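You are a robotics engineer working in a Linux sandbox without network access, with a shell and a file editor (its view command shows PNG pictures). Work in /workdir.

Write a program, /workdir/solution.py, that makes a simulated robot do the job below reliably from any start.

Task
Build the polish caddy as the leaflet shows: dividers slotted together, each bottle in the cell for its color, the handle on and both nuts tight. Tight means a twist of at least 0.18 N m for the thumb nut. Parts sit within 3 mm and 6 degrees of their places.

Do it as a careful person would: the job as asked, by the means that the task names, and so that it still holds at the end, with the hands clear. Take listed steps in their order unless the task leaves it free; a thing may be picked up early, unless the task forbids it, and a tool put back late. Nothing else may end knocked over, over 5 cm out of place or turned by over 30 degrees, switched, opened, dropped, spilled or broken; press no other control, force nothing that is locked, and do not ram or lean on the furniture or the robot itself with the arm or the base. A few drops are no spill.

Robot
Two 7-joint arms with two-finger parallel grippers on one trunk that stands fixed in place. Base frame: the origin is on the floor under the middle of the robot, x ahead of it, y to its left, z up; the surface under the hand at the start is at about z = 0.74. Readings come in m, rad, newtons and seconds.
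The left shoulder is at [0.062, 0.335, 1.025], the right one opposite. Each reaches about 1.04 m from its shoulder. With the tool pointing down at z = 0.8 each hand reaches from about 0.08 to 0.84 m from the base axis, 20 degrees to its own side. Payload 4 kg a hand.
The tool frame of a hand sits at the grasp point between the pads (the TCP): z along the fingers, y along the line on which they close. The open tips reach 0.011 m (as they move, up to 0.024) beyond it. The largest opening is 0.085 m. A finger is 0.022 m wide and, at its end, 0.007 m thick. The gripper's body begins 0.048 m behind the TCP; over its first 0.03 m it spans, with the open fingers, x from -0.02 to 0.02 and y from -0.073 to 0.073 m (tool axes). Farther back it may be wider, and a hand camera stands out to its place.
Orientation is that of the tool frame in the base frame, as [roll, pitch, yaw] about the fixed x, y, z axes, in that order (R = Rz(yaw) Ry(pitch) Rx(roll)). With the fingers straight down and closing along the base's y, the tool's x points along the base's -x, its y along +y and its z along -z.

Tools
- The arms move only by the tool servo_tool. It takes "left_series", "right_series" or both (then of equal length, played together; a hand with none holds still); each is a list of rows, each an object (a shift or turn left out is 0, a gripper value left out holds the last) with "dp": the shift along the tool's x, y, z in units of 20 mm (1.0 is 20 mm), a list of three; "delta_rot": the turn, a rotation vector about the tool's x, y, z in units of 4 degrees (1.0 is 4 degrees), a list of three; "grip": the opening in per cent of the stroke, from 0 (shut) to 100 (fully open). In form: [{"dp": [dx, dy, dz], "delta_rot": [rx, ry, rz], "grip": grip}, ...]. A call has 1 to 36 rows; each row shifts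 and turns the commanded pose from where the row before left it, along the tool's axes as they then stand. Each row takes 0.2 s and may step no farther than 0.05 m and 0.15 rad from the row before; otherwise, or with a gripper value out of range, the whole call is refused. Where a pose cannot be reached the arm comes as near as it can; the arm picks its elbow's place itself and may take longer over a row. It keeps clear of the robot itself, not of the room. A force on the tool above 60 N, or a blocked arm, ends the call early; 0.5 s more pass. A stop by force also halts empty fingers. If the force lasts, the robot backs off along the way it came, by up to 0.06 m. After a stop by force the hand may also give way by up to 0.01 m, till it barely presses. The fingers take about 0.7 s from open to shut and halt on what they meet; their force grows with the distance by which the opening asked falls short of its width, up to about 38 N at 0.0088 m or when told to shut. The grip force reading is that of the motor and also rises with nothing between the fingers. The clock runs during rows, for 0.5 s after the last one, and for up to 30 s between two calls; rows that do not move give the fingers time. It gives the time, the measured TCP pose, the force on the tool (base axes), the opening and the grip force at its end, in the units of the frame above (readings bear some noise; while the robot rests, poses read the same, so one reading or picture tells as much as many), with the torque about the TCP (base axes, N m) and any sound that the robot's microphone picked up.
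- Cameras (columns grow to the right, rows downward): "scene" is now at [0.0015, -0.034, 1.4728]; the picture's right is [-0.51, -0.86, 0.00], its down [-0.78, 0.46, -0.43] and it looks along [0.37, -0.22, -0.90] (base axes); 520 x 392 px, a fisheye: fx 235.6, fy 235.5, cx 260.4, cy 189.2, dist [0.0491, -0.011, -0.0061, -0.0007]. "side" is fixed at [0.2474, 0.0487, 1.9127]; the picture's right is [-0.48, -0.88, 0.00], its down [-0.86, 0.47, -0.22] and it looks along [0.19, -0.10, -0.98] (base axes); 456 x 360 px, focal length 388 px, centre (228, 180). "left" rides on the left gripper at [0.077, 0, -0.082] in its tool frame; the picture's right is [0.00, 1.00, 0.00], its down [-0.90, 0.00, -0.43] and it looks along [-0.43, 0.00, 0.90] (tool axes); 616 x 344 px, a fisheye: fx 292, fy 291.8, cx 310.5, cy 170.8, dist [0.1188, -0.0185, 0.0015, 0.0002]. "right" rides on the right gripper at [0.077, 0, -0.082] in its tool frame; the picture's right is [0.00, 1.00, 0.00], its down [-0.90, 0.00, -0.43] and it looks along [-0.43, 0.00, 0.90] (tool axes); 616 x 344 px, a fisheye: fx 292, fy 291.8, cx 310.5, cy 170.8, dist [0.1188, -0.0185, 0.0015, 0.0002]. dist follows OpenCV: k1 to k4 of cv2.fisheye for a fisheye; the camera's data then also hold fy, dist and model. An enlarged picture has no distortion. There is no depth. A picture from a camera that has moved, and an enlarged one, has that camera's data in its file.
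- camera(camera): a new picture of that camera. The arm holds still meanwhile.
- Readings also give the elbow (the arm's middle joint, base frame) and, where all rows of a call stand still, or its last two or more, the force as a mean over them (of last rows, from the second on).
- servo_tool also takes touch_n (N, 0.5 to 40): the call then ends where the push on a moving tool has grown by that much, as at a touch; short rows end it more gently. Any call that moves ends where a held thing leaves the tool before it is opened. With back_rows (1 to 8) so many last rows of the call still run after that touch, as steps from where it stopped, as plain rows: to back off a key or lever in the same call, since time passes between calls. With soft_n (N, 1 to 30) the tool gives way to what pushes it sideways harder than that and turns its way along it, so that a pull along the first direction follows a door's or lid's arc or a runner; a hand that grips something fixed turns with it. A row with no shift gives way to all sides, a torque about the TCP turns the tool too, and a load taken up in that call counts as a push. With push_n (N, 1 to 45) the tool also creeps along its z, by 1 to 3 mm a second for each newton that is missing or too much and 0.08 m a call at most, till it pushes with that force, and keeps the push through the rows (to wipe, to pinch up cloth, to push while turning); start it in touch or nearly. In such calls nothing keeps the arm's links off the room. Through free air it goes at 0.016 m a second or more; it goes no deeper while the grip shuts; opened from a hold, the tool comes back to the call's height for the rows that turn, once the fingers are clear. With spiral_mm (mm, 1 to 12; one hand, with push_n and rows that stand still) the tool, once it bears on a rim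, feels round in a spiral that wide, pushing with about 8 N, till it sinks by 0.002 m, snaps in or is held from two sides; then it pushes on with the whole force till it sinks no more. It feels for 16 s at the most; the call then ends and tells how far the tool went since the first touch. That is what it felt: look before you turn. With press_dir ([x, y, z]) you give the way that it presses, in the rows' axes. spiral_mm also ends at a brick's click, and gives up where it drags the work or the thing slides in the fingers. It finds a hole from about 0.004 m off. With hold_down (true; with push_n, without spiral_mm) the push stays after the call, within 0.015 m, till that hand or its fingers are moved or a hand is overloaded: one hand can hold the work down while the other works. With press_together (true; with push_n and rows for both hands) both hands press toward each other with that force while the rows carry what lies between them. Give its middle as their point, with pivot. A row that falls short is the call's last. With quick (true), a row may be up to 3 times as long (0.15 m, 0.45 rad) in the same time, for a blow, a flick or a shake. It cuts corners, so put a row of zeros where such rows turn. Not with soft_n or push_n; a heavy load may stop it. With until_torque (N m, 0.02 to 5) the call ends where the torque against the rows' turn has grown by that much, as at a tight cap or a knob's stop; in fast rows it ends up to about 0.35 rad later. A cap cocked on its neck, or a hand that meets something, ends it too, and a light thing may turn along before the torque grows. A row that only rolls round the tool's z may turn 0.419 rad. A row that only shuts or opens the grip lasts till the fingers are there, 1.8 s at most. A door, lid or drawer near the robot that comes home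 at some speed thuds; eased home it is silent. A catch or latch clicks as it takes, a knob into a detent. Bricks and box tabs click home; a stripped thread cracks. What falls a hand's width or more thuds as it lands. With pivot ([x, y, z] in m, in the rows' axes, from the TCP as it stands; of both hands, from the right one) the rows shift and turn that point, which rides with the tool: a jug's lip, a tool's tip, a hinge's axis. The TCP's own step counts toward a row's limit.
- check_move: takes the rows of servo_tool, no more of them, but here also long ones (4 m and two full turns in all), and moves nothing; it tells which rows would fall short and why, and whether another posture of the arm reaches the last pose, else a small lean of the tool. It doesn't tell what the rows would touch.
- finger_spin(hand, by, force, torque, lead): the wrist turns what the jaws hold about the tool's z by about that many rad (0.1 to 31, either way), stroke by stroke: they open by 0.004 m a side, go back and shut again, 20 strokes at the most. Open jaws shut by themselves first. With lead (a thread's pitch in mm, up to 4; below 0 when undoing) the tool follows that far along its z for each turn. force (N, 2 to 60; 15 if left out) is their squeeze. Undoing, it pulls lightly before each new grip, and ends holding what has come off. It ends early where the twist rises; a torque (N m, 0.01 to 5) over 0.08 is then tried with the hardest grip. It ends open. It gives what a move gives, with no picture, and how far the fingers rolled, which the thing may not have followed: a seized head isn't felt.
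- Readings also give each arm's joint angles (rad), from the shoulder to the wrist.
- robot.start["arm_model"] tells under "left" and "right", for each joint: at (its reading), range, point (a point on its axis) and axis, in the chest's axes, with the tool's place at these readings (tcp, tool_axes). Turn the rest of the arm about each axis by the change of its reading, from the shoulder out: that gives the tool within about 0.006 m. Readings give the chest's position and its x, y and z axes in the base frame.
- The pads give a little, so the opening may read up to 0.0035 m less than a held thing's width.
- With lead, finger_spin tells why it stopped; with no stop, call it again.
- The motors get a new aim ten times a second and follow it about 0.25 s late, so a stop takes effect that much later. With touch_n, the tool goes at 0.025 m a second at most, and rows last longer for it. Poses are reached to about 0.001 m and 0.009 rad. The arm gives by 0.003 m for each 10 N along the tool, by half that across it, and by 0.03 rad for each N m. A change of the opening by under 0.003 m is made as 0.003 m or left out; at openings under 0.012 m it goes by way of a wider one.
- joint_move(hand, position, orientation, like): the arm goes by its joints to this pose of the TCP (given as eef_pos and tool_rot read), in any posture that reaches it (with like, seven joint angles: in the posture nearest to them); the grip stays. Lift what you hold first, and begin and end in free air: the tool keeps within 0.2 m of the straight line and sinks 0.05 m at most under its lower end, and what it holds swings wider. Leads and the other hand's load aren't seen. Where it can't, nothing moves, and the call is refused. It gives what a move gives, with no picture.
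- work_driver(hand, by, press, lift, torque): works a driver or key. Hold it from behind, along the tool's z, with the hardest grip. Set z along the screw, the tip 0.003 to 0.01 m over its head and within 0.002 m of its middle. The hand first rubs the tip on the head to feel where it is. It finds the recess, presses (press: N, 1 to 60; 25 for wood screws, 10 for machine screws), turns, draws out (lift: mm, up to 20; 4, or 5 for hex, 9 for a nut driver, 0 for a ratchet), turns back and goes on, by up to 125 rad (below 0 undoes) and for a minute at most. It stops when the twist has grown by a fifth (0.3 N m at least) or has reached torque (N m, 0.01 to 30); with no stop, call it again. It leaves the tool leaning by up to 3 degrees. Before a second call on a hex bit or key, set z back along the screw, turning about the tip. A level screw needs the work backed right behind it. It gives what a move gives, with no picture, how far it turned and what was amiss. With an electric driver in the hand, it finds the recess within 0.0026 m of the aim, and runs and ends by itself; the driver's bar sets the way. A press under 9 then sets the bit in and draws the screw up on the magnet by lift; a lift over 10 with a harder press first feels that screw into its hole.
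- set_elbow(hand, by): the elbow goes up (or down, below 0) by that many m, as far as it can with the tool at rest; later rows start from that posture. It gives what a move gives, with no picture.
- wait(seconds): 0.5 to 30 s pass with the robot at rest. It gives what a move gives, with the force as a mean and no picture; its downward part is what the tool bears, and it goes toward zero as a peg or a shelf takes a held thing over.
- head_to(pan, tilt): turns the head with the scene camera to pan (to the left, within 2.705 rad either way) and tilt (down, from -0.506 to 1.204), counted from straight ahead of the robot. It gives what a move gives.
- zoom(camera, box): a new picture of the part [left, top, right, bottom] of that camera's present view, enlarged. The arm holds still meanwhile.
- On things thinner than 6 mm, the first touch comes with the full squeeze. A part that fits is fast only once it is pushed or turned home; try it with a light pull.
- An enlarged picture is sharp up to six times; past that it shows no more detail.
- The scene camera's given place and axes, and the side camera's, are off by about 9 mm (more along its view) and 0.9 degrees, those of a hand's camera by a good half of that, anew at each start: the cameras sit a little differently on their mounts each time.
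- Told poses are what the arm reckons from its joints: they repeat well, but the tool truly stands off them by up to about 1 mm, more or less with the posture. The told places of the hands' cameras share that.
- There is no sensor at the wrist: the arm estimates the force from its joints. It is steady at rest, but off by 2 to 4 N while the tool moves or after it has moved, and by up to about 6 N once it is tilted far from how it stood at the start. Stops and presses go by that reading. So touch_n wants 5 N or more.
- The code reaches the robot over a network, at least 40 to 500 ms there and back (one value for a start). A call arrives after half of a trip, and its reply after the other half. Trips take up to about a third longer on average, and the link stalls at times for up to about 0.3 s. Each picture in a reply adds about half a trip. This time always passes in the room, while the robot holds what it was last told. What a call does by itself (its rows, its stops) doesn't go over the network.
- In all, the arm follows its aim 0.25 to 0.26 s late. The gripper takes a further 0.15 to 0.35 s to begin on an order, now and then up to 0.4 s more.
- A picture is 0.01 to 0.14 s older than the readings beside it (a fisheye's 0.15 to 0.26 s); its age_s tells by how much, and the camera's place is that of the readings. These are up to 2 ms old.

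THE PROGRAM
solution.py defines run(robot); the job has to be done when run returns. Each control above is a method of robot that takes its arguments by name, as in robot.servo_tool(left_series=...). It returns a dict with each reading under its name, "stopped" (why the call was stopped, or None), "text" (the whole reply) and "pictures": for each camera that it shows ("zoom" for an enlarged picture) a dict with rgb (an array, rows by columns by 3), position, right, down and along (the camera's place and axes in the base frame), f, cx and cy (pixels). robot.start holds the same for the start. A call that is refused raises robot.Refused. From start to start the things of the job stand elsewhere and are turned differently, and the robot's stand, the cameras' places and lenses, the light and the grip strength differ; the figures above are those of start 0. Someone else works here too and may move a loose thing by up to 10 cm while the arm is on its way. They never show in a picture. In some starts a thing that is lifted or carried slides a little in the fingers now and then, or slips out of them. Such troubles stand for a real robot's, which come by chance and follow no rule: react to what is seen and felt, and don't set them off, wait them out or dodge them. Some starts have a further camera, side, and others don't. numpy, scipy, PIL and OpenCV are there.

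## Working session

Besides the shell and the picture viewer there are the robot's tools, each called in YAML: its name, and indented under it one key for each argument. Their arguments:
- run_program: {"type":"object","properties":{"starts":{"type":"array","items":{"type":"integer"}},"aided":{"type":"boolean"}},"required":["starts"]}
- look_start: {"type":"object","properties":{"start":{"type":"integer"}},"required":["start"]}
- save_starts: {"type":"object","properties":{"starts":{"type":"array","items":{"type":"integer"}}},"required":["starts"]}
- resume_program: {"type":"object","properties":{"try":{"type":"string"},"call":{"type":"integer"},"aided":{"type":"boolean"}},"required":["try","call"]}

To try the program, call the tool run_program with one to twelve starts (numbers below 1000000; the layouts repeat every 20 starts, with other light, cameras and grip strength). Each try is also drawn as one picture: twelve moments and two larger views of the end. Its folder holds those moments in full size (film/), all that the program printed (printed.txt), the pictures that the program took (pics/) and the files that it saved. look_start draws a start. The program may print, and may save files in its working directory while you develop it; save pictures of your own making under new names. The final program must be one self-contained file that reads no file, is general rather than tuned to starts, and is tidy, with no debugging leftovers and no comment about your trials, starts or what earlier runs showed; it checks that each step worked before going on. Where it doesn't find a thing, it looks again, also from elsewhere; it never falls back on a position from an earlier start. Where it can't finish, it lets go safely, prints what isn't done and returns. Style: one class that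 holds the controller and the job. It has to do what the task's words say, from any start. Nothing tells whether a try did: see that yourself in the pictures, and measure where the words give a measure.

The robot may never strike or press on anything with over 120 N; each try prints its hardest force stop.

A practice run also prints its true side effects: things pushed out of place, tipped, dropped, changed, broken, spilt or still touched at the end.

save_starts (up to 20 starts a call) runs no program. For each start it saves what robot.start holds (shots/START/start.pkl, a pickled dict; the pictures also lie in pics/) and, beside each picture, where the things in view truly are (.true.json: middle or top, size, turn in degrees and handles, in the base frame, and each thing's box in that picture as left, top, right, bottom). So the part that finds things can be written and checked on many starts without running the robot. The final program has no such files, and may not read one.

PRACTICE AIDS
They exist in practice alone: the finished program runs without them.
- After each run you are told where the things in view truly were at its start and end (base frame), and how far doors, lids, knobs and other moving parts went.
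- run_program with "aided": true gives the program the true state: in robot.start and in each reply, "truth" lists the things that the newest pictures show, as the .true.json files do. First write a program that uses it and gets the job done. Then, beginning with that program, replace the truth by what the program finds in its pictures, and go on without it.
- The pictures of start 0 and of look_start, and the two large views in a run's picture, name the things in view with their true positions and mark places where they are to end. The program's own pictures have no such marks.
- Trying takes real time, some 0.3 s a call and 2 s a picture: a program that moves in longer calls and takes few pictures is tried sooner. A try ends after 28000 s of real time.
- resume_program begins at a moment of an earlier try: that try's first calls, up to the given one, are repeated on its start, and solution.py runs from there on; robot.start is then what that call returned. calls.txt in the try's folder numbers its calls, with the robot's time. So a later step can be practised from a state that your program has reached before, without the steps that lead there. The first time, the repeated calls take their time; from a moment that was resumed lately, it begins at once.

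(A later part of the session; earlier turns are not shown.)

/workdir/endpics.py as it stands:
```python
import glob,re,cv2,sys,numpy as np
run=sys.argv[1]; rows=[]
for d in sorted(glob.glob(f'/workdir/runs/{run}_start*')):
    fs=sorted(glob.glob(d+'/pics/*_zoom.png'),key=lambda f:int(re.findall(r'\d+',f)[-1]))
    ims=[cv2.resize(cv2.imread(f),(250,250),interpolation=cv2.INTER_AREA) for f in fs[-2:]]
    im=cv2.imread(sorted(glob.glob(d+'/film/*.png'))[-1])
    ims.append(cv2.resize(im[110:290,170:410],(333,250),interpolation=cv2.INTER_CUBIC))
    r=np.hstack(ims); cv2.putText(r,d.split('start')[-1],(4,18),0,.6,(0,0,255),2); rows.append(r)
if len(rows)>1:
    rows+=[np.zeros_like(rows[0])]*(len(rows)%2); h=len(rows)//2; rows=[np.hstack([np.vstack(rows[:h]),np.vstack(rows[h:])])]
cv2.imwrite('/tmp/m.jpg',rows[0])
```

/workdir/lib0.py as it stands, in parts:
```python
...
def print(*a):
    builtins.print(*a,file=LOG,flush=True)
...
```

View /tmp/m.jpg

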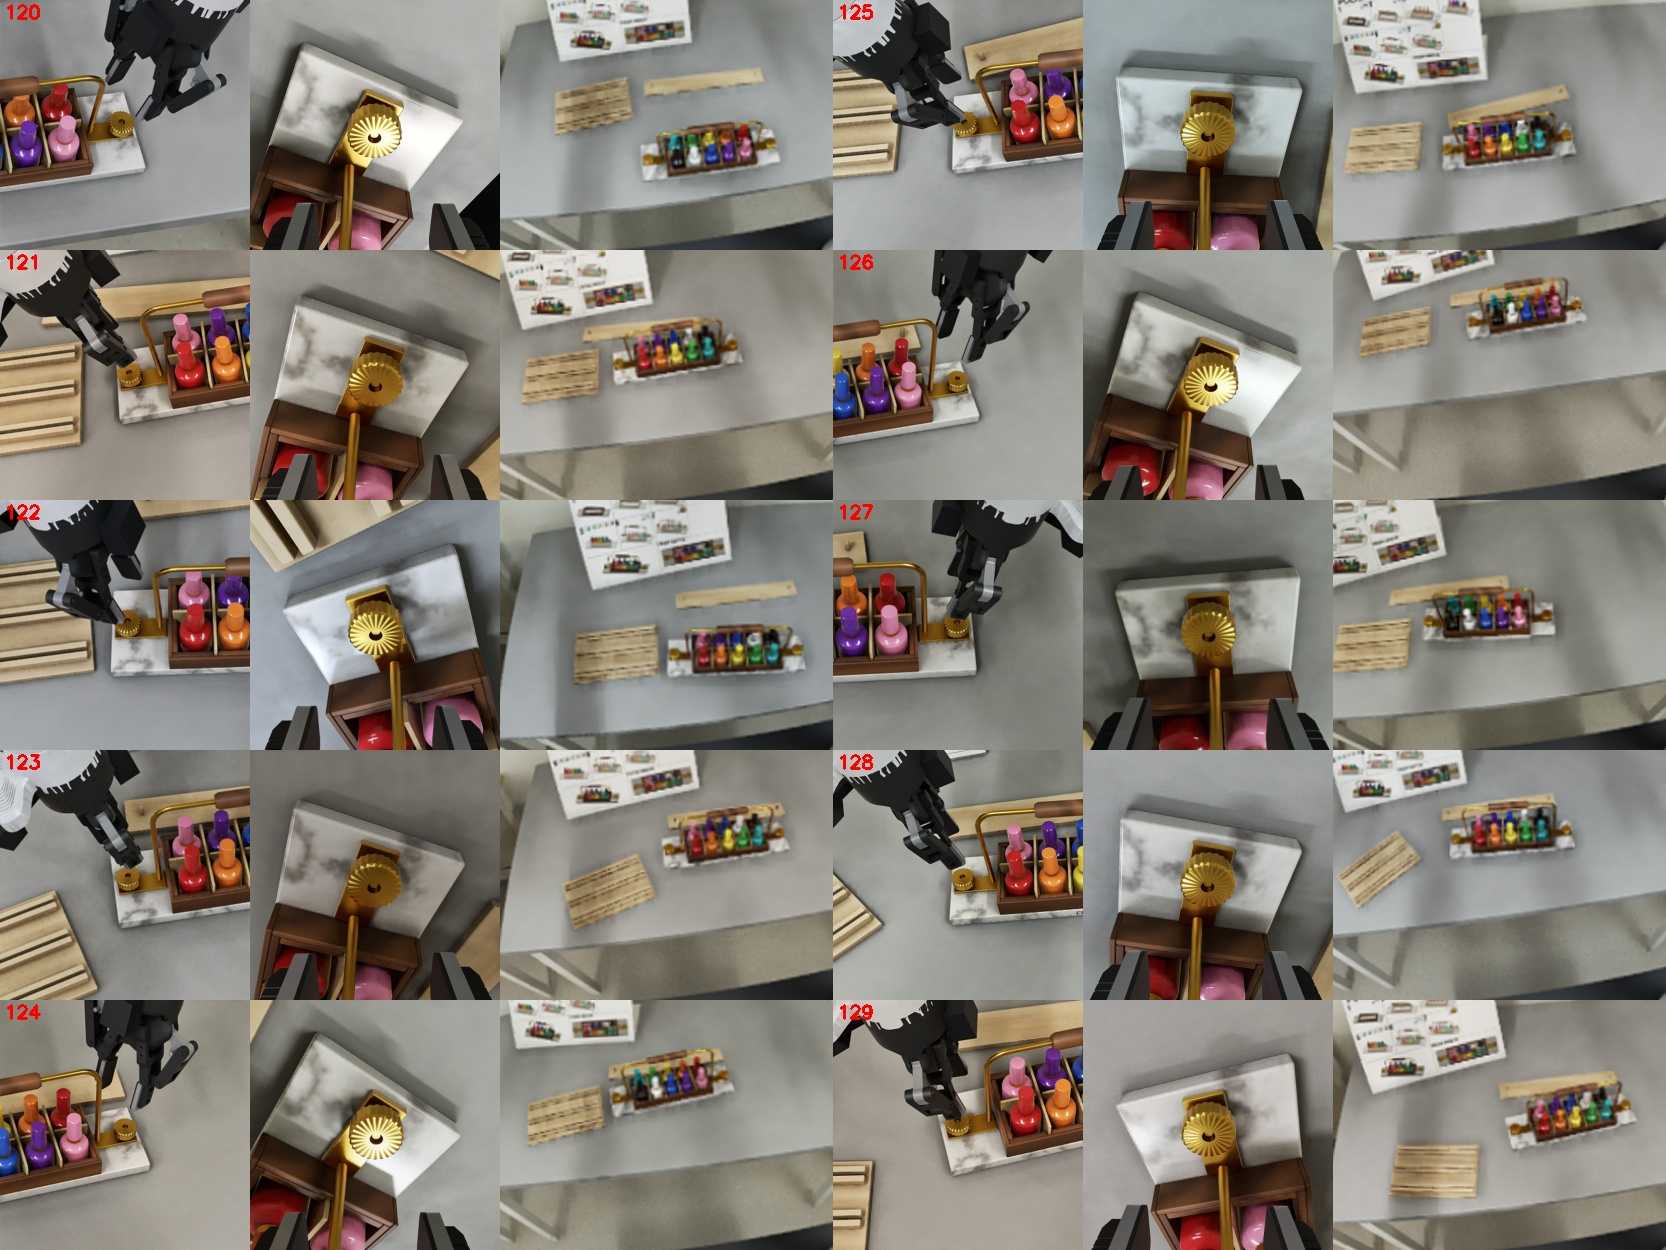

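```bash
cd /workdir && head -5 runs/040_start120/calls.txt | cut -c1-250; echo ...; for d in runs/040_start*; do echo "$d: left=$(grep -c 'left the tool' $d/calls.txt) thud=$(grep -ci 'thud' $d/calls.txt) crack=$(grep -ci 'crack' $d/calls.txt) refused=$(grep -ci 'refus' $d/calls.txt) lines=$(wc -l < $d/calls.txt) | $(cat $d/printed.txt)"; done; cat runs/040_start*/calls.txt | sed -E 's/[0-9.+-]+/N/g' | cut -c1-140 | sort | uniq -c | sort -rn | head -30
```

```text
1 8.0 s servo_tool
2 9.6 s servo_tool
3 13.6 s joint_move
4 17.1 s servo_tool
5 18.4 s head_to
...
runs/040_start120: left=0 thud=0 crack=0 refused=0 lines=1358 | The caddy is built.
runs/040_start121: left=0 thud=0 crack=0 refused=0 lines=1327 | The caddy is built.
runs/040_start122: left=0 thud=0 crack=0 refused=0 lines=1437 | The caddy is built.
runs/040_start123: left=0 thud=0 crack=0 refused=0 lines=1345 | The caddy is built.
runs/040_start124: left=0 thud=0 crack=0 refused=0 lines=1510 | The caddy is built.
runs/040_start125: left=0 thud=0 crack=0 refused=0 lines=1489 | The caddy is built.
runs/040_start126: left=0 thud=0 crack=0 refused=0 lines=1598 | The caddy is built.
runs/040_start127: left=0 thud=0 crack=0 refused=0 lines=1462 | The caddy is built.
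runs/040_start128: left=0 thud=0 crack=0 refused=0 lines=1372 | The caddy is built.
runs/040_start129: left=0 thud=0 crack=0 refused=0 lines=1454 | The caddy is built.
   8661 N N s servo_tool
   4148 N N s zoom
   1517 N N s wait
     10 N N s head_to
     10 N N s camera
      6 N N s joint_move
```

View /workdir/runs/040_start126/film.png

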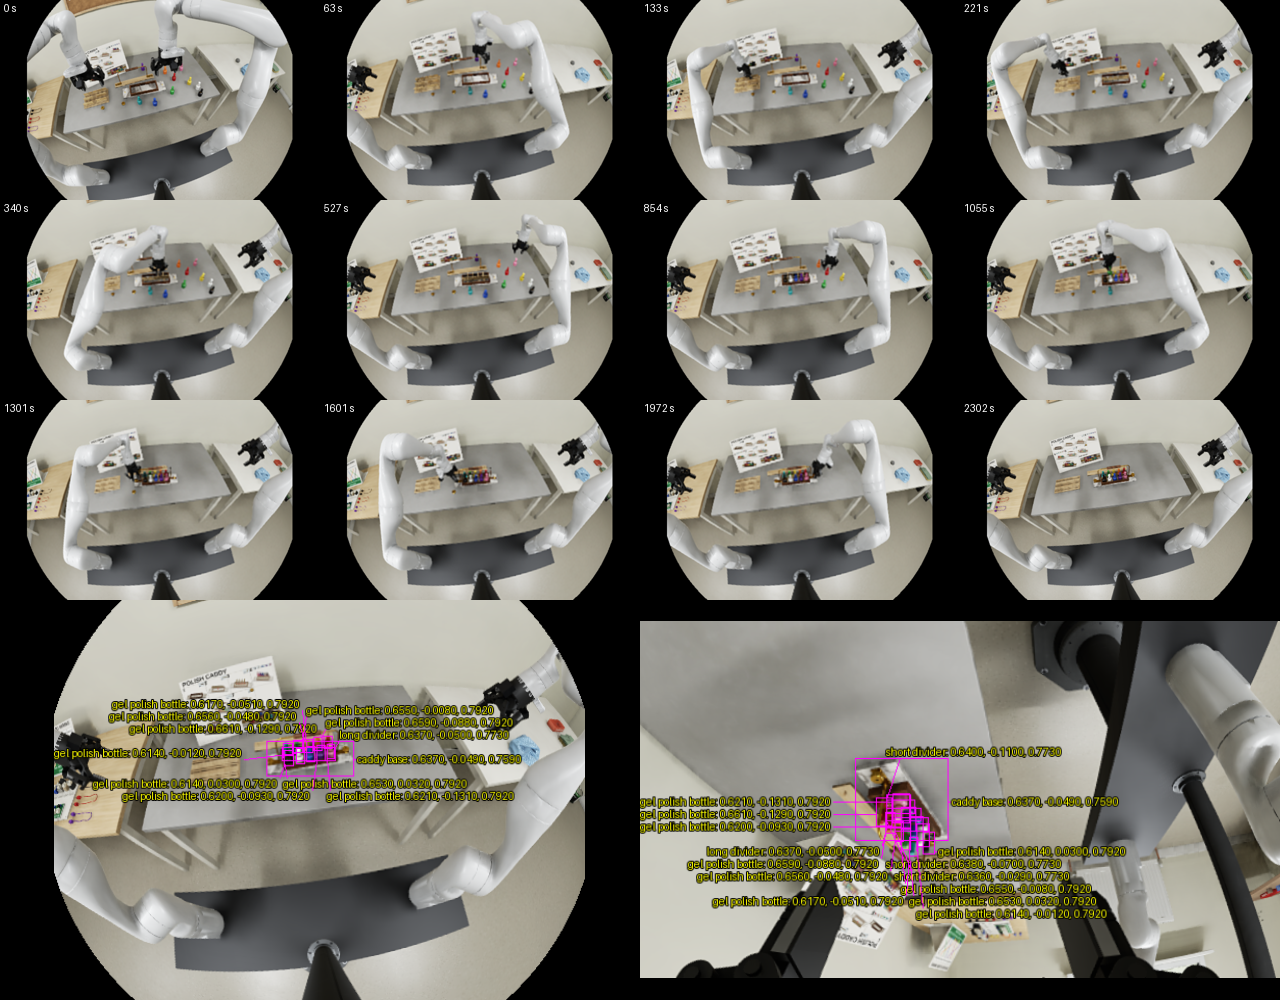

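```bash
cd /workdir && ls runs/040_start122/pics | head -8 && cat > retries.py <<'EOF'
# overviews (5 zooms in a row) of a final-build run: 2 in the survey + 1 for each attempt
import sys,glob,re,json,cv2,numpy as np
def overviews(d):
    L=[l.split() for l in open(d+'/calls.txt')]; out=[]; k=0
    while k<len(L):
        j=k
        while j<len(L) and L[j][3]=='zoom': j+=1
        if j-k>=5: out.append((int(L[k][0]),j-k,float(L[k][1])))
        k=max(j,k+1)
    return out
if __name__=='__main__':
    for d in sorted(glob.glob(f'runs/{sys.argv[1]}_start*')):
        o=overviews(d); print(d[5:],len(o),' '.join(f'{b[0]-a[0]}'+('*%d'%a[1] if a[1]!=5 else '') for a,b in zip(o,o[1:])))
EOF
python3 retries.py 040
```

```text
000_left.json
000_left.png
000_right.json
000_right.png
000_scene.json
000_scene.png
000_side.json
000_side.png
040_start120 19 33 62*12 53 55 49 55 42 43 43 43 43 43 43 43 43 43 49 275
040_start121 19 29 58*14 55 55 50 49 43 43 43 43 43 43 43 43 43 43 45 277
040_start122 19 29 64*14 56 56 53 56 44 44 45 43 43 46 44 43 43 43 43 351
040_start123 20 29 12*7 57*7 55 55 52 52 43 44 43 43 43 43 43 43 43 43 47 269
040_start124 19 29 58*14 55 55 54 48 42 43 43 43 43 43 43 43 45 44 44 277
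040_start125 20 29 12*7 51*7 55 81 51 55 44 44 44 43 43 44 44 44 43 44 43 283
040_start126 19 29 84*14 49 56 49 75 42 43 43 43 43 43 43 43 45 43 47 273
040_start127 19 29 62*14 75 55 51 81 42 45 43 43 43 43 43 43 43 44 45 274
040_start128 19 29 58*14 55 51 54 49 43 43 43 43 43 43 43 43 43 43 49 296
040_start129 19 29 65*14 56 56 52 50 44 46 43 43 43 43 43 43 43 43 49 351
```

run_program:
  starts: [130,131,132,133,134,135,136,137,138,139]

```text
start 130: the program ran to its end; ended at 1785 s after 1359 calls; force stops 0; side effects: none; picture: runs/041_start130/film.png
truly, at the start (base frame, m): caddy base middle [0.527, -0.141, 0.759], turned -93.0 degrees; long divider middle [0.567, 0.234, 0.767], turned -67.0 degrees; short divider middle [0.498, 0.268, 0.767], turned -67.0 degrees; short divider middle [0.543, 0.161, 0.767], turned -67.0 degrees; short divider middle [0.452, 0.249, 0.767], turned -67.0 degrees; short divider middle [0.497, 0.142, 0.767], turned -67.0 degrees; gel polish bottle middle [0.619, -0.43, 0.778], turned -90.0 degrees; gel polish bottle middle [0.625, -0.491, 0.778], turned -113.0 degrees; gel polish bottle middle [0.576, -0.673, 0.778], turned 145.0 degrees; gel polish bottle middle [0.377, -0.5, 0.778], turned 26.0 degrees; gel polish bottle middle [0.657, -0.368, 0.778], turned 83.0 degrees; gel polish bottle middle [0.524, -0.509, 0.778], turned 81.0 degrees; gel polish bottle middle [0.73, -0.228, 0.778], turned 43.0 degrees; gel polish bottle middle [0.4, -0.329, 0.778], turned -38.0 degrees; gel polish bottle middle [0.444, -0.477, 0.778], turned -82.0 degrees; gel polish bottle middle [0.412, -0.148, 0.778], turned 46.0 degrees
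truly, at the end (base frame, m): caddy base middle [0.527, -0.14, 0.759], turned -93.0 degrees; long divider middle [0.527, -0.14, 0.773], turned -93.0 degrees; short divider middle [0.529, -0.12, 0.773], turned -3.0 degrees; short divider middle [0.53, -0.08, 0.773], turned -3.0 degrees; short divider middle [0.525, -0.201, 0.773], turned 177.0 degrees; short divider middle [0.527, -0.161, 0.773], turned 177.0 degrees; gel polish bottle middle [0.511, -0.059, 0.792], turned -60.0 degrees; gel polish bottle middle [0.509, -0.1, 0.792], turned -147.0 degrees; gel polish bottle middle [0.507, -0.14, 0.792], turned -138.0 degrees; gel polish bottle middle [0.505, -0.18, 0.792], turned 98.0 degrees; gel polish bottle middle [0.503, -0.22, 0.792], turned 134.0 degrees; gel polish bottle middle [0.55, -0.061, 0.792], turned 124.0 degrees; gel polish bottle middle [0.548, -0.102, 0.792], turned 88.0 degrees; gel polish bottle middle [0.547, -0.142, 0.792], turned 20.0 degrees; gel polish bottle middle [0.545, -0.182, 0.792], turned 0.0 degrees; gel polish bottle middle [0.543, -0.221, 0.792], turned 83.0 degrees
The caddy is built.

start 131: the program ran to its end; ended at 1764 s after 1416 calls; force stops 0; side effects: none; picture: runs/041_start131/film.png
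truly, at the start (base frame, m): caddy base middle [0.55, 0.059, 0.759], turned -96.0 degrees; long divider middle [0.631, 0.421, 0.767], turned -83.0 degrees; short divider middle [0.574, 0.473, 0.767], turned -83.0 degrees; short divider middle [0.588, 0.357, 0.767], turned -83.0 degrees; short divider middle [0.525, 0.467, 0.767], turned -83.0 degrees; short divider middle [0.538, 0.352, 0.767], turned -83.0 degrees; gel polish bottle middle [0.413, -0.026, 0.778], turned -151.0 degrees; gel polish bottle middle [0.803, -0.168, 0.778], turned 96.0 degrees; gel polish bottle middle [0.487, -0.263, 0.778], turned -30.0 degrees; gel polish bottle middle [0.725, -0.18, 0.778], turned 137.0 degrees; gel polish bottle middle [0.511, -0.354, 0.778], turned -13.0 degrees; gel polish bottle middle [0.399, -0.09, 0.778], turned 79.0 degrees; gel polish bottle middle [0.685, -0.324, 0.778], turned -123.0 degrees; gel polish bottle middle [0.413, -0.249, 0.778], turned 121.0 degrees; gel polish bottle middle [0.539, -0.152, 0.778], turned -176.0 degrees; gel polish bottle middle [0.566, -0.244, 0.778], turned -115.0 degrees
truly, at the end (base frame, m): caddy base middle [0.55, 0.059, 0.759], turned -96.0 degrees; long divider middle [0.55, 0.059, 0.773], turned 84.0 degrees; short divider middle [0.552, 0.079, 0.773], turned 174.0 degrees; short divider middle [0.556, 0.119, 0.773], turned -6.0 degrees; short divider middle [0.544, -0.001, 0.773], turned 174.0 degrees; short divider middle [0.548, 0.039, 0.773], turned -5.0 degrees; gel polish bottle middle [0.538, 0.141, 0.792], turned -127.0 degrees; gel polish bottle middle [0.534, 0.101, 0.792], turned 120.0 degrees; gel polish bottle middle [0.53, 0.06, 0.792], turned -1.0 degrees; gel polish bottle middle [0.527,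 0.021, 0.792], turned 155.0 degrees; gel polish bottle middle [0.522, -0.019, 0.792], turned 28.0 degrees; gel polish bottle middle [0.578, 0.137, 0.792], turned 109.0 degrees; gel polish bottle middle [0.574, 0.096, 0.792], turned -73.0 degrees; gel polish bottle middle [0.569, 0.057, 0.792], turned 165.0 degrees; gel polish bottle middle [0.566, 0.018, 0.792], turned -146.0 degrees; gel polish bottle middle [0.562, -0.023, 0.792], turned -69.0 degrees
The caddy is built.

start 132: the program ran to its end; ended at 1703 s after 1410 calls; force stops 0; side effects: none; picture: runs/041_start132/film.png
truly, at the start (base frame, m): caddy base middle [0.399, -0.163, 0.759], turned -98.0 degrees; long divider middle [0.422, 0.225, 0.767], turned -75.0 degrees; short divider middle [0.359, 0.269, 0.767], turned -75.0 degrees; short divider middle [0.389, 0.156, 0.767], turned -75.0 degrees; short divider middle [0.311, 0.256, 0.767], turned -75.0 degrees; short divider middle [0.34, 0.144, 0.767], turned -75.0 degrees; gel polish bottle middle [0.301, -0.512, 0.778], turned -38.0 degrees; gel polish bottle middle [0.284, -0.314, 0.778], turned -113.0 degrees; gel polish bottle middle [0.329, -0.381, 0.778], turned 153.0 degrees; gel polish bottle middle [0.345, -0.455, 0.778], turned 95.0 degrees; gel polish bottle middle [0.393, -0.618, 0.778], turned -71.0 degrees; gel polish bottle middle [0.368, -0.528, 0.778], turned 178.0 degrees; gel polish bottle middle [0.285, -0.157, 0.778], turned 44.0 degrees; gel polish bottle middle [0.566, -0.403, 0.778], turned -32.0 degrees; gel polish bottle middle [0.267, -0.625, 0.778], turned -28.0 degrees; gel polish bottle middle [0.257, -0.426, 0.778], turned 131.0 degrees
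truly, at the end (base frame, m): caddy base middle [0.4, -0.163, 0.759], turned -99.0 degrees; long divider middle [0.4, -0.163, 0.773], turned -99.0 degrees; short divider middle [0.403, -0.143, 0.773], turned -8.0 degrees; short divider middle [0.408, -0.104, 0.773], turned -9.0 degrees; short divider middle [0.391, -0.223, 0.773], turned 171.0 degrees; short divider middle [0.397, -0.183, 0.773], turned 171.0 degrees; gel polish bottle middle [0.391, -0.081, 0.792], turned 13.0 degrees; gel polish bottle middle [0.386, -0.12, 0.792], turned -88.0 degrees; gel polish bottle middle [0.379, -0.16, 0.792], turned -161.0 degrees; gel polish bottle middle [0.373, -0.199, 0.792], turned 150.0 degrees; gel polish bottle middle [0.368, -0.239, 0.792], turned 14.0 degrees; gel polish bottle middle [0.43, -0.087, 0.792], turned -114.0 degrees; gel polish bottle middle [0.425, -0.126, 0.792], turned 64.0 degrees; gel polish bottle middle [0.42, -0.166, 0.792], turned 21.0 degrees; gel polish bottle middle [0.414, -0.205, 0.792], turned 78.0 degrees; gel polish bottle middle [0.407, -0.246, 0.792], turned 78.0 degrees
The caddy is built.

start 133: the program ran to its end; ended at 1896 s after 1426 calls; force stops 0; side effects: none; picture: runs/041_start133/film.png
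truly, at the start (base frame, m): caddy base middle [0.55, -0.028, 0.759], turned 89.0 degrees; long divider middle [0.596, 0.291, 0.767], turned -104.0 degrees; short divider middle [0.562, 0.359, 0.767], turned -104.0 degrees; short divider middle [0.534, 0.246, 0.767], turned -104.0 degrees; short divider middle [0.513, 0.371, 0.767], turned -104.0 degrees; short divider middle [0.486, 0.258, 0.767], turned -104.0 degrees; gel polish bottle middle [0.373, -0.473, 0.778], turned -90.0 degrees; gel polish bottle middle [0.549, -0.479, 0.778], turned 139.0 degrees; gel polish bottle middle [0.355, -0.235, 0.778], turned 59.0 degrees; gel polish bottle middle [0.434, -0.106, 0.778], turned -174.0 degrees; gel polish bottle middle [0.526, -0.285, 0.778], turned 111.0 degrees; gel polish bottle middle [0.409, -0.567, 0.778], turned 69.0 degrees; gel polish bottle middle [0.741, -0.138, 0.778], turned -152.0 degrees; gel polish bottle middle [0.464, -0.3, 0.778], turned -55.0 degrees; gel polish bottle middle [0.52, -0.41, 0.778], turned -111.0 degrees; gel polish bottle middle [0.725, -0.059, 0.778], turned -175.0 degrees
truly, at the end (base frame, m): caddy base middle [0.551, -0.026, 0.759], turned 89.0 degrees; long divider middle [0.551, -0.026, 0.773], turned 89.0 degrees; short divider middle [0.551, -0.046, 0.773], turned 179.0 degrees; short divider middle [0.551, -0.086, 0.773], turned 180.0 degrees; short divider middle [0.552, 0.034, 0.773], turned 179.0 degrees; short divider middle [0.552, -0.006, 0.773], turned 180.0 degrees; gel polish bottle middle [0.569, -0.107, 0.792], turned -42.0 degrees; gel polish bottle middle [0.571, -0.066, 0.792], turned -165.0 degrees; gel polish bottle middle [0.57, -0.026, 0.792], turned 90.0 degrees; gel polish bottle middle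 [0.571, 0.014, 0.792], turned -170.0 degrees; gel polish bottle middle [0.572, 0.054, 0.792], turned 61.0 degrees; gel polish bottle middle [0.531, -0.107, 0.792], turned 130.0 degrees; gel polish bottle middle [0.53, -0.066, 0.792], turned -86.0 degrees; gel polish bottle middle [0.531, -0.025, 0.792], turned 5.0 degrees; gel polish bottle middle [0.532, 0.014, 0.792], turned -36.0 degrees; gel polish bottle middle [0.531, 0.053, 0.792], turned -119.0 degrees
The caddy is built.

start 134: the program ran to its end; ended at 2089 s after 1489 calls; force stops 0; side effects: none; picture: runs/041_start134/film.png
truly, at the start (base frame, m): caddy base middle [0.365, -0.032, 0.759], turned 88.0 degrees; long divider middle [0.428, 0.279, 0.767], turned -95.0 degrees; short divider middle [0.382, 0.341, 0.767], turned -95.0 degrees; short divider middle [0.373, 0.225, 0.767], turned -95.0 degrees; short divider middle [0.333, 0.345, 0.767], turned -95.0 degrees; short divider middle [0.323, 0.229, 0.767], turned -95.0 degrees; gel polish bottle middle [0.438, -0.321, 0.778], turned -104.0 degrees; gel polish bottle middle [0.411, -0.609, 0.778], turned 171.0 degrees; gel polish bottle middle [0.327, -0.514, 0.778], turned -46.0 degrees; gel polish bottle middle [0.607, -0.194, 0.778], turned 75.0 degrees; gel polish bottle middle [0.293, -0.39, 0.778], turned 25.0 degrees; gel polish bottle middle [0.304, -0.259, 0.778], turned 120.0 degrees; gel polish bottle middle [0.476, 0.1, 0.778], turned -55.0 degrees; gel polish bottle middle [0.243, -0.152, 0.778], turned -57.0 degrees; gel polish bottle middle [0.438, -0.416, 0.778], turned -19.0 degrees; gel polish bottle middle [0.472, -0.181, 0.778], turned -55.0 degrees
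truly, at the end (base frame, m): caddy base middle [0.365, -0.032, 0.759], turned 89.0 degrees; long divider middle [0.365, -0.031, 0.773], turned -91.0 degrees; short divider middle [0.364, -0.052, 0.773], turned 178.0 degrees; short divider middle [0.364, -0.092, 0.773], turned 179.0 degrees; short divider middle [0.366, 0.028, 0.773], turned 179.0 degrees; short divider middle [0.366, -0.011, 0.773], turned 179.0 degrees; gel polish bottle middle [0.383, -0.113, 0.792], turned -72.0 degrees; gel polish bottle middle [0.384, -0.072, 0.792], turned 168.0 degrees; gel polish bottle middle [0.385, -0.033, 0.792], turned -61.0 degrees; gel polish bottle middle [0.387, 0.009, 0.792], turned 103.0 degrees; gel polish bottle middle [0.386, 0.048, 0.792], turned 177.0 degrees; gel polish bottle middle [0.343, -0.111, 0.792], turned -35.0 degrees; gel polish bottle middle [0.344, -0.071, 0.792], turned -94.0 degrees; gel polish bottle middle [0.345, -0.031, 0.792], turned -40.0 degrees; gel polish bottle middle [0.346, 0.009, 0.792], turned 53.0 degrees; gel polish bottle middle [0.346, 0.049, 0.792], turned -19.0 degrees
The caddy is built.

start 135: the program ran to its end; ended at 1857 s after 1364 calls; force stops 0; side effects: none; picture: runs/041_start135/film.png
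truly, at the start (base frame, m): caddy base middle [0.421, -0.163, 0.759], turned -86.0 degrees; long divider middle [0.436, 0.181, 0.767], turned -109.0 degrees; short divider middle [0.407, 0.252, 0.767], turned -109.0 degrees; short divider middle [0.37, 0.142, 0.767], turned -109.0 degrees; short divider middle [0.36, 0.268, 0.767], turned -109.0 degrees; short divider middle [0.322, 0.158, 0.767], turned -109.0 degrees; gel polish bottle middle [0.288, -0.44, 0.778], turned 45.0 degrees; gel polish bottle middle [0.379, -0.709, 0.778], turned -168.0 degrees; gel polish bottle middle [0.327, -0.159, 0.778], turned -78.0 degrees; gel polish bottle middle [0.287, -0.223, 0.778], turned 33.0 degrees; gel polish bottle middle [0.468, -0.388, 0.778], turned 109.0 degrees; gel polish bottle middle [0.315, -0.356, 0.778], turned 72.0 degrees; gel polish bottle middle [0.509, -0.492, 0.778], turned -50.0 degrees; gel polish bottle middle [0.537, -0.375, 0.778], turned 75.0 degrees; gel polish bottle middle [0.406, -0.396, 0.778], turned 71.0 degrees; gel polish bottle middle [0.48, -0.621, 0.778], turned -6.0 degrees
truly, at the end (base frame, m): caddy base middle [0.419, -0.163, 0.759], turned -85.0 degrees; long divider middle [0.419, -0.163, 0.773], turned -85.0 degrees; short divider middle [0.417, -0.143, 0.773], turned -175.0 degrees; short divider middle [0.414, -0.103, 0.773], turned -175.0 degrees; short divider middle [0.424, -0.223, 0.773], turned -175.0 degrees; short divider middle [0.421, -0.183, 0.773], turned -175.0 degrees; gel polish bottle middle [0.394, -0.085, 0.792], turned 106.0 degrees; gel polish bottle middle [0.395, -0.124, 0.792], turned -62.0 degrees; gel polish bottle middle [0.397, -0.166, 0.792], turned -59.0 degrees; gel polish bottle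 middle [0.402, -0.205, 0.792], turned 58.0 degrees; gel polish bottle middle [0.406, -0.245, 0.792], turned 165.0 degrees; gel polish bottle middle [0.432, -0.081, 0.792], turned 113.0 degrees; gel polish bottle middle [0.436, -0.121, 0.792], turned 35.0 degrees; gel polish bottle middle [0.439, -0.162, 0.792], turned 141.0 degrees; gel polish bottle middle [0.441, -0.201, 0.792], turned 158.0 degrees; gel polish bottle middle [0.446, -0.241, 0.792], turned 100.0 degrees
The caddy is built.

start 136: the program ran to its end; ended at 1778 s after 1478 calls; force stops 0; side effects: none; picture: runs/041_start136/film.png
truly, at the start (base frame, m): caddy base middle [0.503, -0.129, 0.759], turned 90.0 degrees; long divider middle [0.642, 0.248, 0.767], turned -91.0 degrees; short divider middle [0.593, 0.307, 0.767], turned -91.0 degrees; short divider middle [0.592, 0.191, 0.767], turned -91.0 degrees; short divider middle [0.543, 0.307, 0.767], turned -91.0 degrees; short divider middle [0.542, 0.191, 0.767], turned -91.0 degrees; gel polish bottle middle [0.601, -0.321, 0.778], turned -63.0 degrees; gel polish bottle middle [0.399, -0.187, 0.778], turned -3.0 degrees; gel polish bottle middle [0.453, -0.553, 0.778], turned 139.0 degrees; gel polish bottle middle [0.647, -0.534, 0.778], turned -98.0 degrees; gel polish bottle middle [0.619, -0.196, 0.778], turned 2.0 degrees; gel polish bottle middle [0.515, -0.466, 0.778], turned 86.0 degrees; gel polish bottle middle [0.773, -0.168, 0.778], turned 162.0 degrees; gel polish bottle middle [0.539, -0.404, 0.778], turned -160.0 degrees; gel polish bottle middle [0.686, -0.446, 0.778], turned -45.0 degrees; gel polish bottle middle [0.461, -0.397, 0.778], turned 57.0 degrees
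truly, at the end (base frame, m): caddy base middle [0.507, -0.125, 0.759], turned 92.0 degrees; long divider middle [0.507, -0.125, 0.773], turned -88.0 degrees; short divider middle [0.507, -0.146, 0.773], turned 2.0 degrees; short divider middle [0.509, -0.186, 0.773], turned 2.0 degrees; short divider middle [0.505, -0.065, 0.773], turned 2.0 degrees; short divider middle [0.506, -0.105, 0.773], turned 2.0 degrees; gel polish bottle middle [0.529, -0.205, 0.792], turned -47.0 degrees; gel polish bottle middle [0.528, -0.165, 0.792], turned -67.0 degrees; gel polish bottle middle [0.526, -0.125, 0.792], turned -143.0 degrees; gel polish bottle middle [0.524, -0.086, 0.792], turned -26.0 degrees; gel polish bottle middle [0.525, -0.045, 0.792], turned 29.0 degrees; gel polish bottle middle [0.488, -0.206, 0.792], turned 118.0 degrees; gel polish bottle middle [0.488, -0.166, 0.792], turned -132.0 degrees; gel polish bottle middle [0.487, -0.126, 0.792], turned -95.0 degrees; gel polish bottle middle [0.484, -0.087, 0.792], turned 27.0 degrees; gel polish bottle middle [0.484, -0.046, 0.792], turned 127.0 degrees
The caddy is built.

start 137: the program ran to its end; ended at 1807 s after 1424 calls; force stops 0; side effects: none; picture: runs/041_start137/film.png
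truly, at the start (base frame, m): caddy base middle [0.403, -0.104, 0.759], turned -95.0 degrees; long divider middle [0.591, 0.248, 0.767], turned -92.0 degrees; short divider middle [0.543, 0.307, 0.767], turned -92.0 degrees; short divider middle [0.539, 0.191, 0.767], turned -92.0 degrees; short divider middle [0.493, 0.309, 0.767], turned -92.0 degrees; short divider middle [0.489, 0.193, 0.767], turned -92.0 degrees; gel polish bottle middle [0.506, -0.264, 0.778], turned 170.0 degrees; gel polish bottle middle [0.723, -0.235, 0.778], turned -74.0 degrees; gel polish bottle middle [0.431, -0.417, 0.778], turned -121.0 degrees; gel polish bottle middle [0.655, -0.358, 0.778], turned 13.0 degrees; gel polish bottle middle [0.55, -0.08, 0.778], turned 111.0 degrees; gel polish bottle middle [0.544, -0.624, 0.778], turned 129.0 degrees; gel polish bottle middle [0.738, -0.098, 0.778], turned 152.0 degrees; gel polish bottle middle [0.552, -0.393, 0.778], turned -173.0 degrees; gel polish bottle middle [0.527, -0.164, 0.778], turned -67.0 degrees; gel polish bottle middle [0.543, -0.01, 0.778], turned 4.0 degrees
truly, at the end (base frame, m): caddy base middle [0.405, -0.102, 0.759], turned -95.0 degrees; long divider middle [0.406, -0.102, 0.773], turned -95.0 degrees; short divider middle [0.407, -0.082, 0.773], turned -4.0 degrees; short divider middle [0.411, -0.042, 0.773], turned -4.0 degrees; short divider middle [0.401, -0.162, 0.773], turned -5.0 degrees; short divider middle [0.403, -0.122, 0.773], turned -5.0 degrees; gel polish bottle middle [0.392, -0.02, 0.792], turned 179.0 degrees; gel polish bottle middle [0.389, -0.061, 0.792], turned -35.0 degrees; gel polish bottle middle [0.385, -0.101, 0.792], turned -65.0 degrees; gel polish bottle middle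 [0.383, -0.14, 0.792], turned 62.0 degrees; gel polish bottle middle [0.379, -0.179, 0.792], turned 131.0 degrees; gel polish bottle middle [0.432, -0.024, 0.792], turned -162.0 degrees; gel polish bottle middle [0.428, -0.063, 0.792], turned -178.0 degrees; gel polish bottle middle [0.425, -0.104, 0.792], turned -108.0 degrees; gel polish bottle middle [0.422, -0.144, 0.792], turned -38.0 degrees; gel polish bottle middle [0.418, -0.183, 0.792], turned 19.0 degrees
The caddy is built.

start 138: the program ran to its end; ended at 2342 s after 1567 calls; force stops 0; side effects: none; picture: runs/041_start138/film.png
truly, at the start (base frame, m): caddy base middle [0.528, -0.133, 0.759], turned 84.0 degrees; long divider middle [0.533, 0.261, 0.767], turned -81.0 degrees; short divider middle [0.475, 0.311, 0.767], turned -81.0 degrees; short divider middle [0.493, 0.196, 0.767], turned -81.0 degrees; short divider middle [0.425, 0.303, 0.767], turned -81.0 degrees; short divider middle [0.443, 0.189, 0.767], turned -81.0 degrees; gel polish bottle middle [0.387, -0.452, 0.778], turned 97.0 degrees; gel polish bottle middle [0.682, -0.41, 0.778], turned -1.0 degrees; gel polish bottle middle [0.337, -0.3, 0.778], turned -4.0 degrees; gel polish bottle middle [0.521, -0.61, 0.778], turned 63.0 degrees; gel polish bottle middle [0.397, -0.347, 0.778], turned 149.0 degrees; gel polish bottle middle [0.502, -0.457, 0.778], turned 126.0 degrees; gel polish bottle middle [0.391, 0.018, 0.778], turned 31.0 degrees; gel polish bottle middle [0.37, -0.237, 0.778], turned -173.0 degrees; gel polish bottle middle [0.566, -0.401, 0.778], turned 74.0 degrees; gel polish bottle middle [0.511, -0.542, 0.778], turned -58.0 degrees
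truly, at the end (base frame, m): caddy base middle [0.536, -0.128, 0.759], turned 86.0 degrees; long divider middle [0.536, -0.128, 0.773], turned -94.0 degrees; short divider middle [0.534, -0.148, 0.773], turned -3.0 degrees; short divider middle [0.532, -0.187, 0.773], turned 176.0 degrees; short divider middle [0.539, -0.068, 0.773], turned -4.0 degrees; short divider middle [0.537, -0.108, 0.773], turned 176.0 degrees; gel polish bottle middle [0.549, -0.209, 0.792], turned 125.0 degrees; gel polish bottle middle [0.552, -0.169, 0.792], turned 40.0 degrees; gel polish bottle middle [0.556, -0.129, 0.792], turned 35.0 degrees; gel polish bottle middle [0.557, -0.09, 0.792], turned 47.0 degrees; gel polish bottle middle [0.562, -0.049, 0.792], turned -168.0 degrees; gel polish bottle middle [0.51, -0.206, 0.792], turned 156.0 degrees; gel polish bottle middle [0.514, -0.167, 0.792], turned 36.0 degrees; gel polish bottle middle [0.516, -0.126, 0.792], turned -136.0 degrees; gel polish bottle middle [0.519, -0.086, 0.792], turned 145.0 degrees; gel polish bottle middle [0.522, -0.046, 0.792], turned 25.0 degrees
The caddy is built.

start 139: the program ran to its end; ended at 1933 s after 1395 calls; force stops 0; side effects: none; picture: runs/041_start139/film.png
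truly, at the start (base frame, m): caddy base middle [0.524, -0.142, 0.759], turned -94.0 degrees; long divider middle [0.511, 0.18, 0.767], turned -94.0 degrees; short divider middle [0.466, 0.242, 0.767], turned -94.0 degrees; short divider middle [0.457, 0.126, 0.767], turned -94.0 degrees; short divider middle [0.416, 0.245, 0.767], turned -94.0 degrees; short divider middle [0.407, 0.129, 0.767], turned -94.0 degrees; gel polish bottle middle [0.448, -0.366, 0.778], turned -163.0 degrees; gel polish bottle middle [0.569, -0.464, 0.778], turned 90.0 degrees; gel polish bottle middle [0.398, -0.264, 0.778], turned -94.0 degrees; gel polish bottle middle [0.346, -0.454, 0.778], turned 121.0 degrees; gel polish bottle middle [0.651, -0.508, 0.778], turned -118.0 degrees; gel polish bottle middle [0.458, -0.488, 0.778], turned -132.0 degrees; gel polish bottle middle [0.693, -0.374, 0.778], turned 8.0 degrees; gel polish bottle middle [0.488, -0.623, 0.778], turned -8.0 degrees; gel polish bottle middle [0.376, -0.319, 0.778], turned 0.0 degrees; gel polish bottle middle [0.372, -0.524, 0.778], turned -149.0 degrees
truly, at the end (base frame, m): caddy base middle [0.522, -0.143, 0.759], turned -93.0 degrees; long divider middle [0.522, -0.143, 0.773], turned -93.0 degrees; short divider middle [0.523, -0.123, 0.773], turned -3.0 degrees; short divider middle [0.526, -0.083, 0.773], turned 177.0 degrees; short divider middle [0.519, -0.203, 0.773], turned 177.0 degrees; short divider middle [0.522, -0.163, 0.773], turned 177.0 degrees; gel polish bottle middle [0.507, -0.062, 0.792], turned -124.0 degrees; gel polish bottle middle [0.505, -0.102, 0.792], turned 143.0 degrees; gel polish bottle middle [0.501, -0.142, 0.792], turned -58.0 degrees; gel polish bottle middle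 [0.5, -0.182, 0.792], turned -165.0 degrees; gel polish bottle middle [0.498, -0.221, 0.792], turned -66.0 degrees; gel polish bottle middle [0.545, -0.064, 0.792], turned -82.0 degrees; gel polish bottle middle [0.544, -0.104, 0.792], turned 51.0 degrees; gel polish bottle middle [0.541, -0.146, 0.792], turned 89.0 degrees; gel polish bottle middle [0.541, -0.185, 0.792], turned 53.0 degrees; gel polish bottle middle [0.538, -0.224, 0.792], turned -59.0 degrees
The caddy is built.
```

```bash
cd /workdir && python3 endpics.py 041 && python3 retries.py 041 && cmp solution.py final_040.py && cmp solution.py runs/041_start130/solution.py && echo same; grep -nE "open\(|pickle|truth|import |print\(" solution.py; grep -niE "start [0-9]|trial [0-9]|run 0|debug|TODO" solution.py; grep -c "^class " solution.py; tail -6 solution.py
```

```text
041_start130 19 29 63*14 55 49 51 50 43 43 43 43 43 43 43 43 43 43 45 281
041_start131 20 29 64*14 53 51 54 51 43 44 43 43 43 43 43 43 43 43 49 20 331
041_start132 20 29 64*14 51 55 56 56 43 44 44 43 43 44 45 46 43 43 43 275 20
041_start133 20 29 58*14 53 55 53 55 43 43 43 43 44 43 45 44 44 44 45 20 321*11
041_start134 22 29 14*7 55*7 56 55 56 55 20 30*8 48*8 44 43 44 44 43 43 44 44 44 49 298
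041_start135 20 45 22*7 51*7 50 55 52 54 43 43 43 43 43 43 43 43 43 43 43 281
041_start136 19 49 58*14 55 55 55 51 43 43 43 43 43 43 43 43 43 43 44 276
041_start137 19 29 64*14 56 55 49 55 43 43 43 43 44 43 43 43 43 43 49 352
041_start138 19 29 64*14 75 55 82 55 42 43 43 43 43 43 43 43 43 43 43 334
041_start139 19 29 60*14 56 55 56 76 43 43 45 43 43 42 43 43 43 43 49 282
same
7:from contextlib import suppress
8:from copy import copy
9:from functools import lru_cache, partial
10:from itertools import product, takewhile
11:from types import SimpleNamespace as Record
13:import cv2
14:import numpy as np
15:from scipy.ndimage import gaussian_filter1d
16:from scipy.spatial import ConvexHull
17:from scipy.spatial.transform import Rotation
1701:            print(f"Stopped: {trouble}.")
1703:        print(f"Not done: {', '.join(left)}." if left else "The caddy is built.")
1
        left = [part.name for part in self.parts if not part.done]
        print(f"Not done: {', '.join(left)}." if left else "The caddy is built.")


def run(robot):
    CaddyBuilder(robot).build()
```

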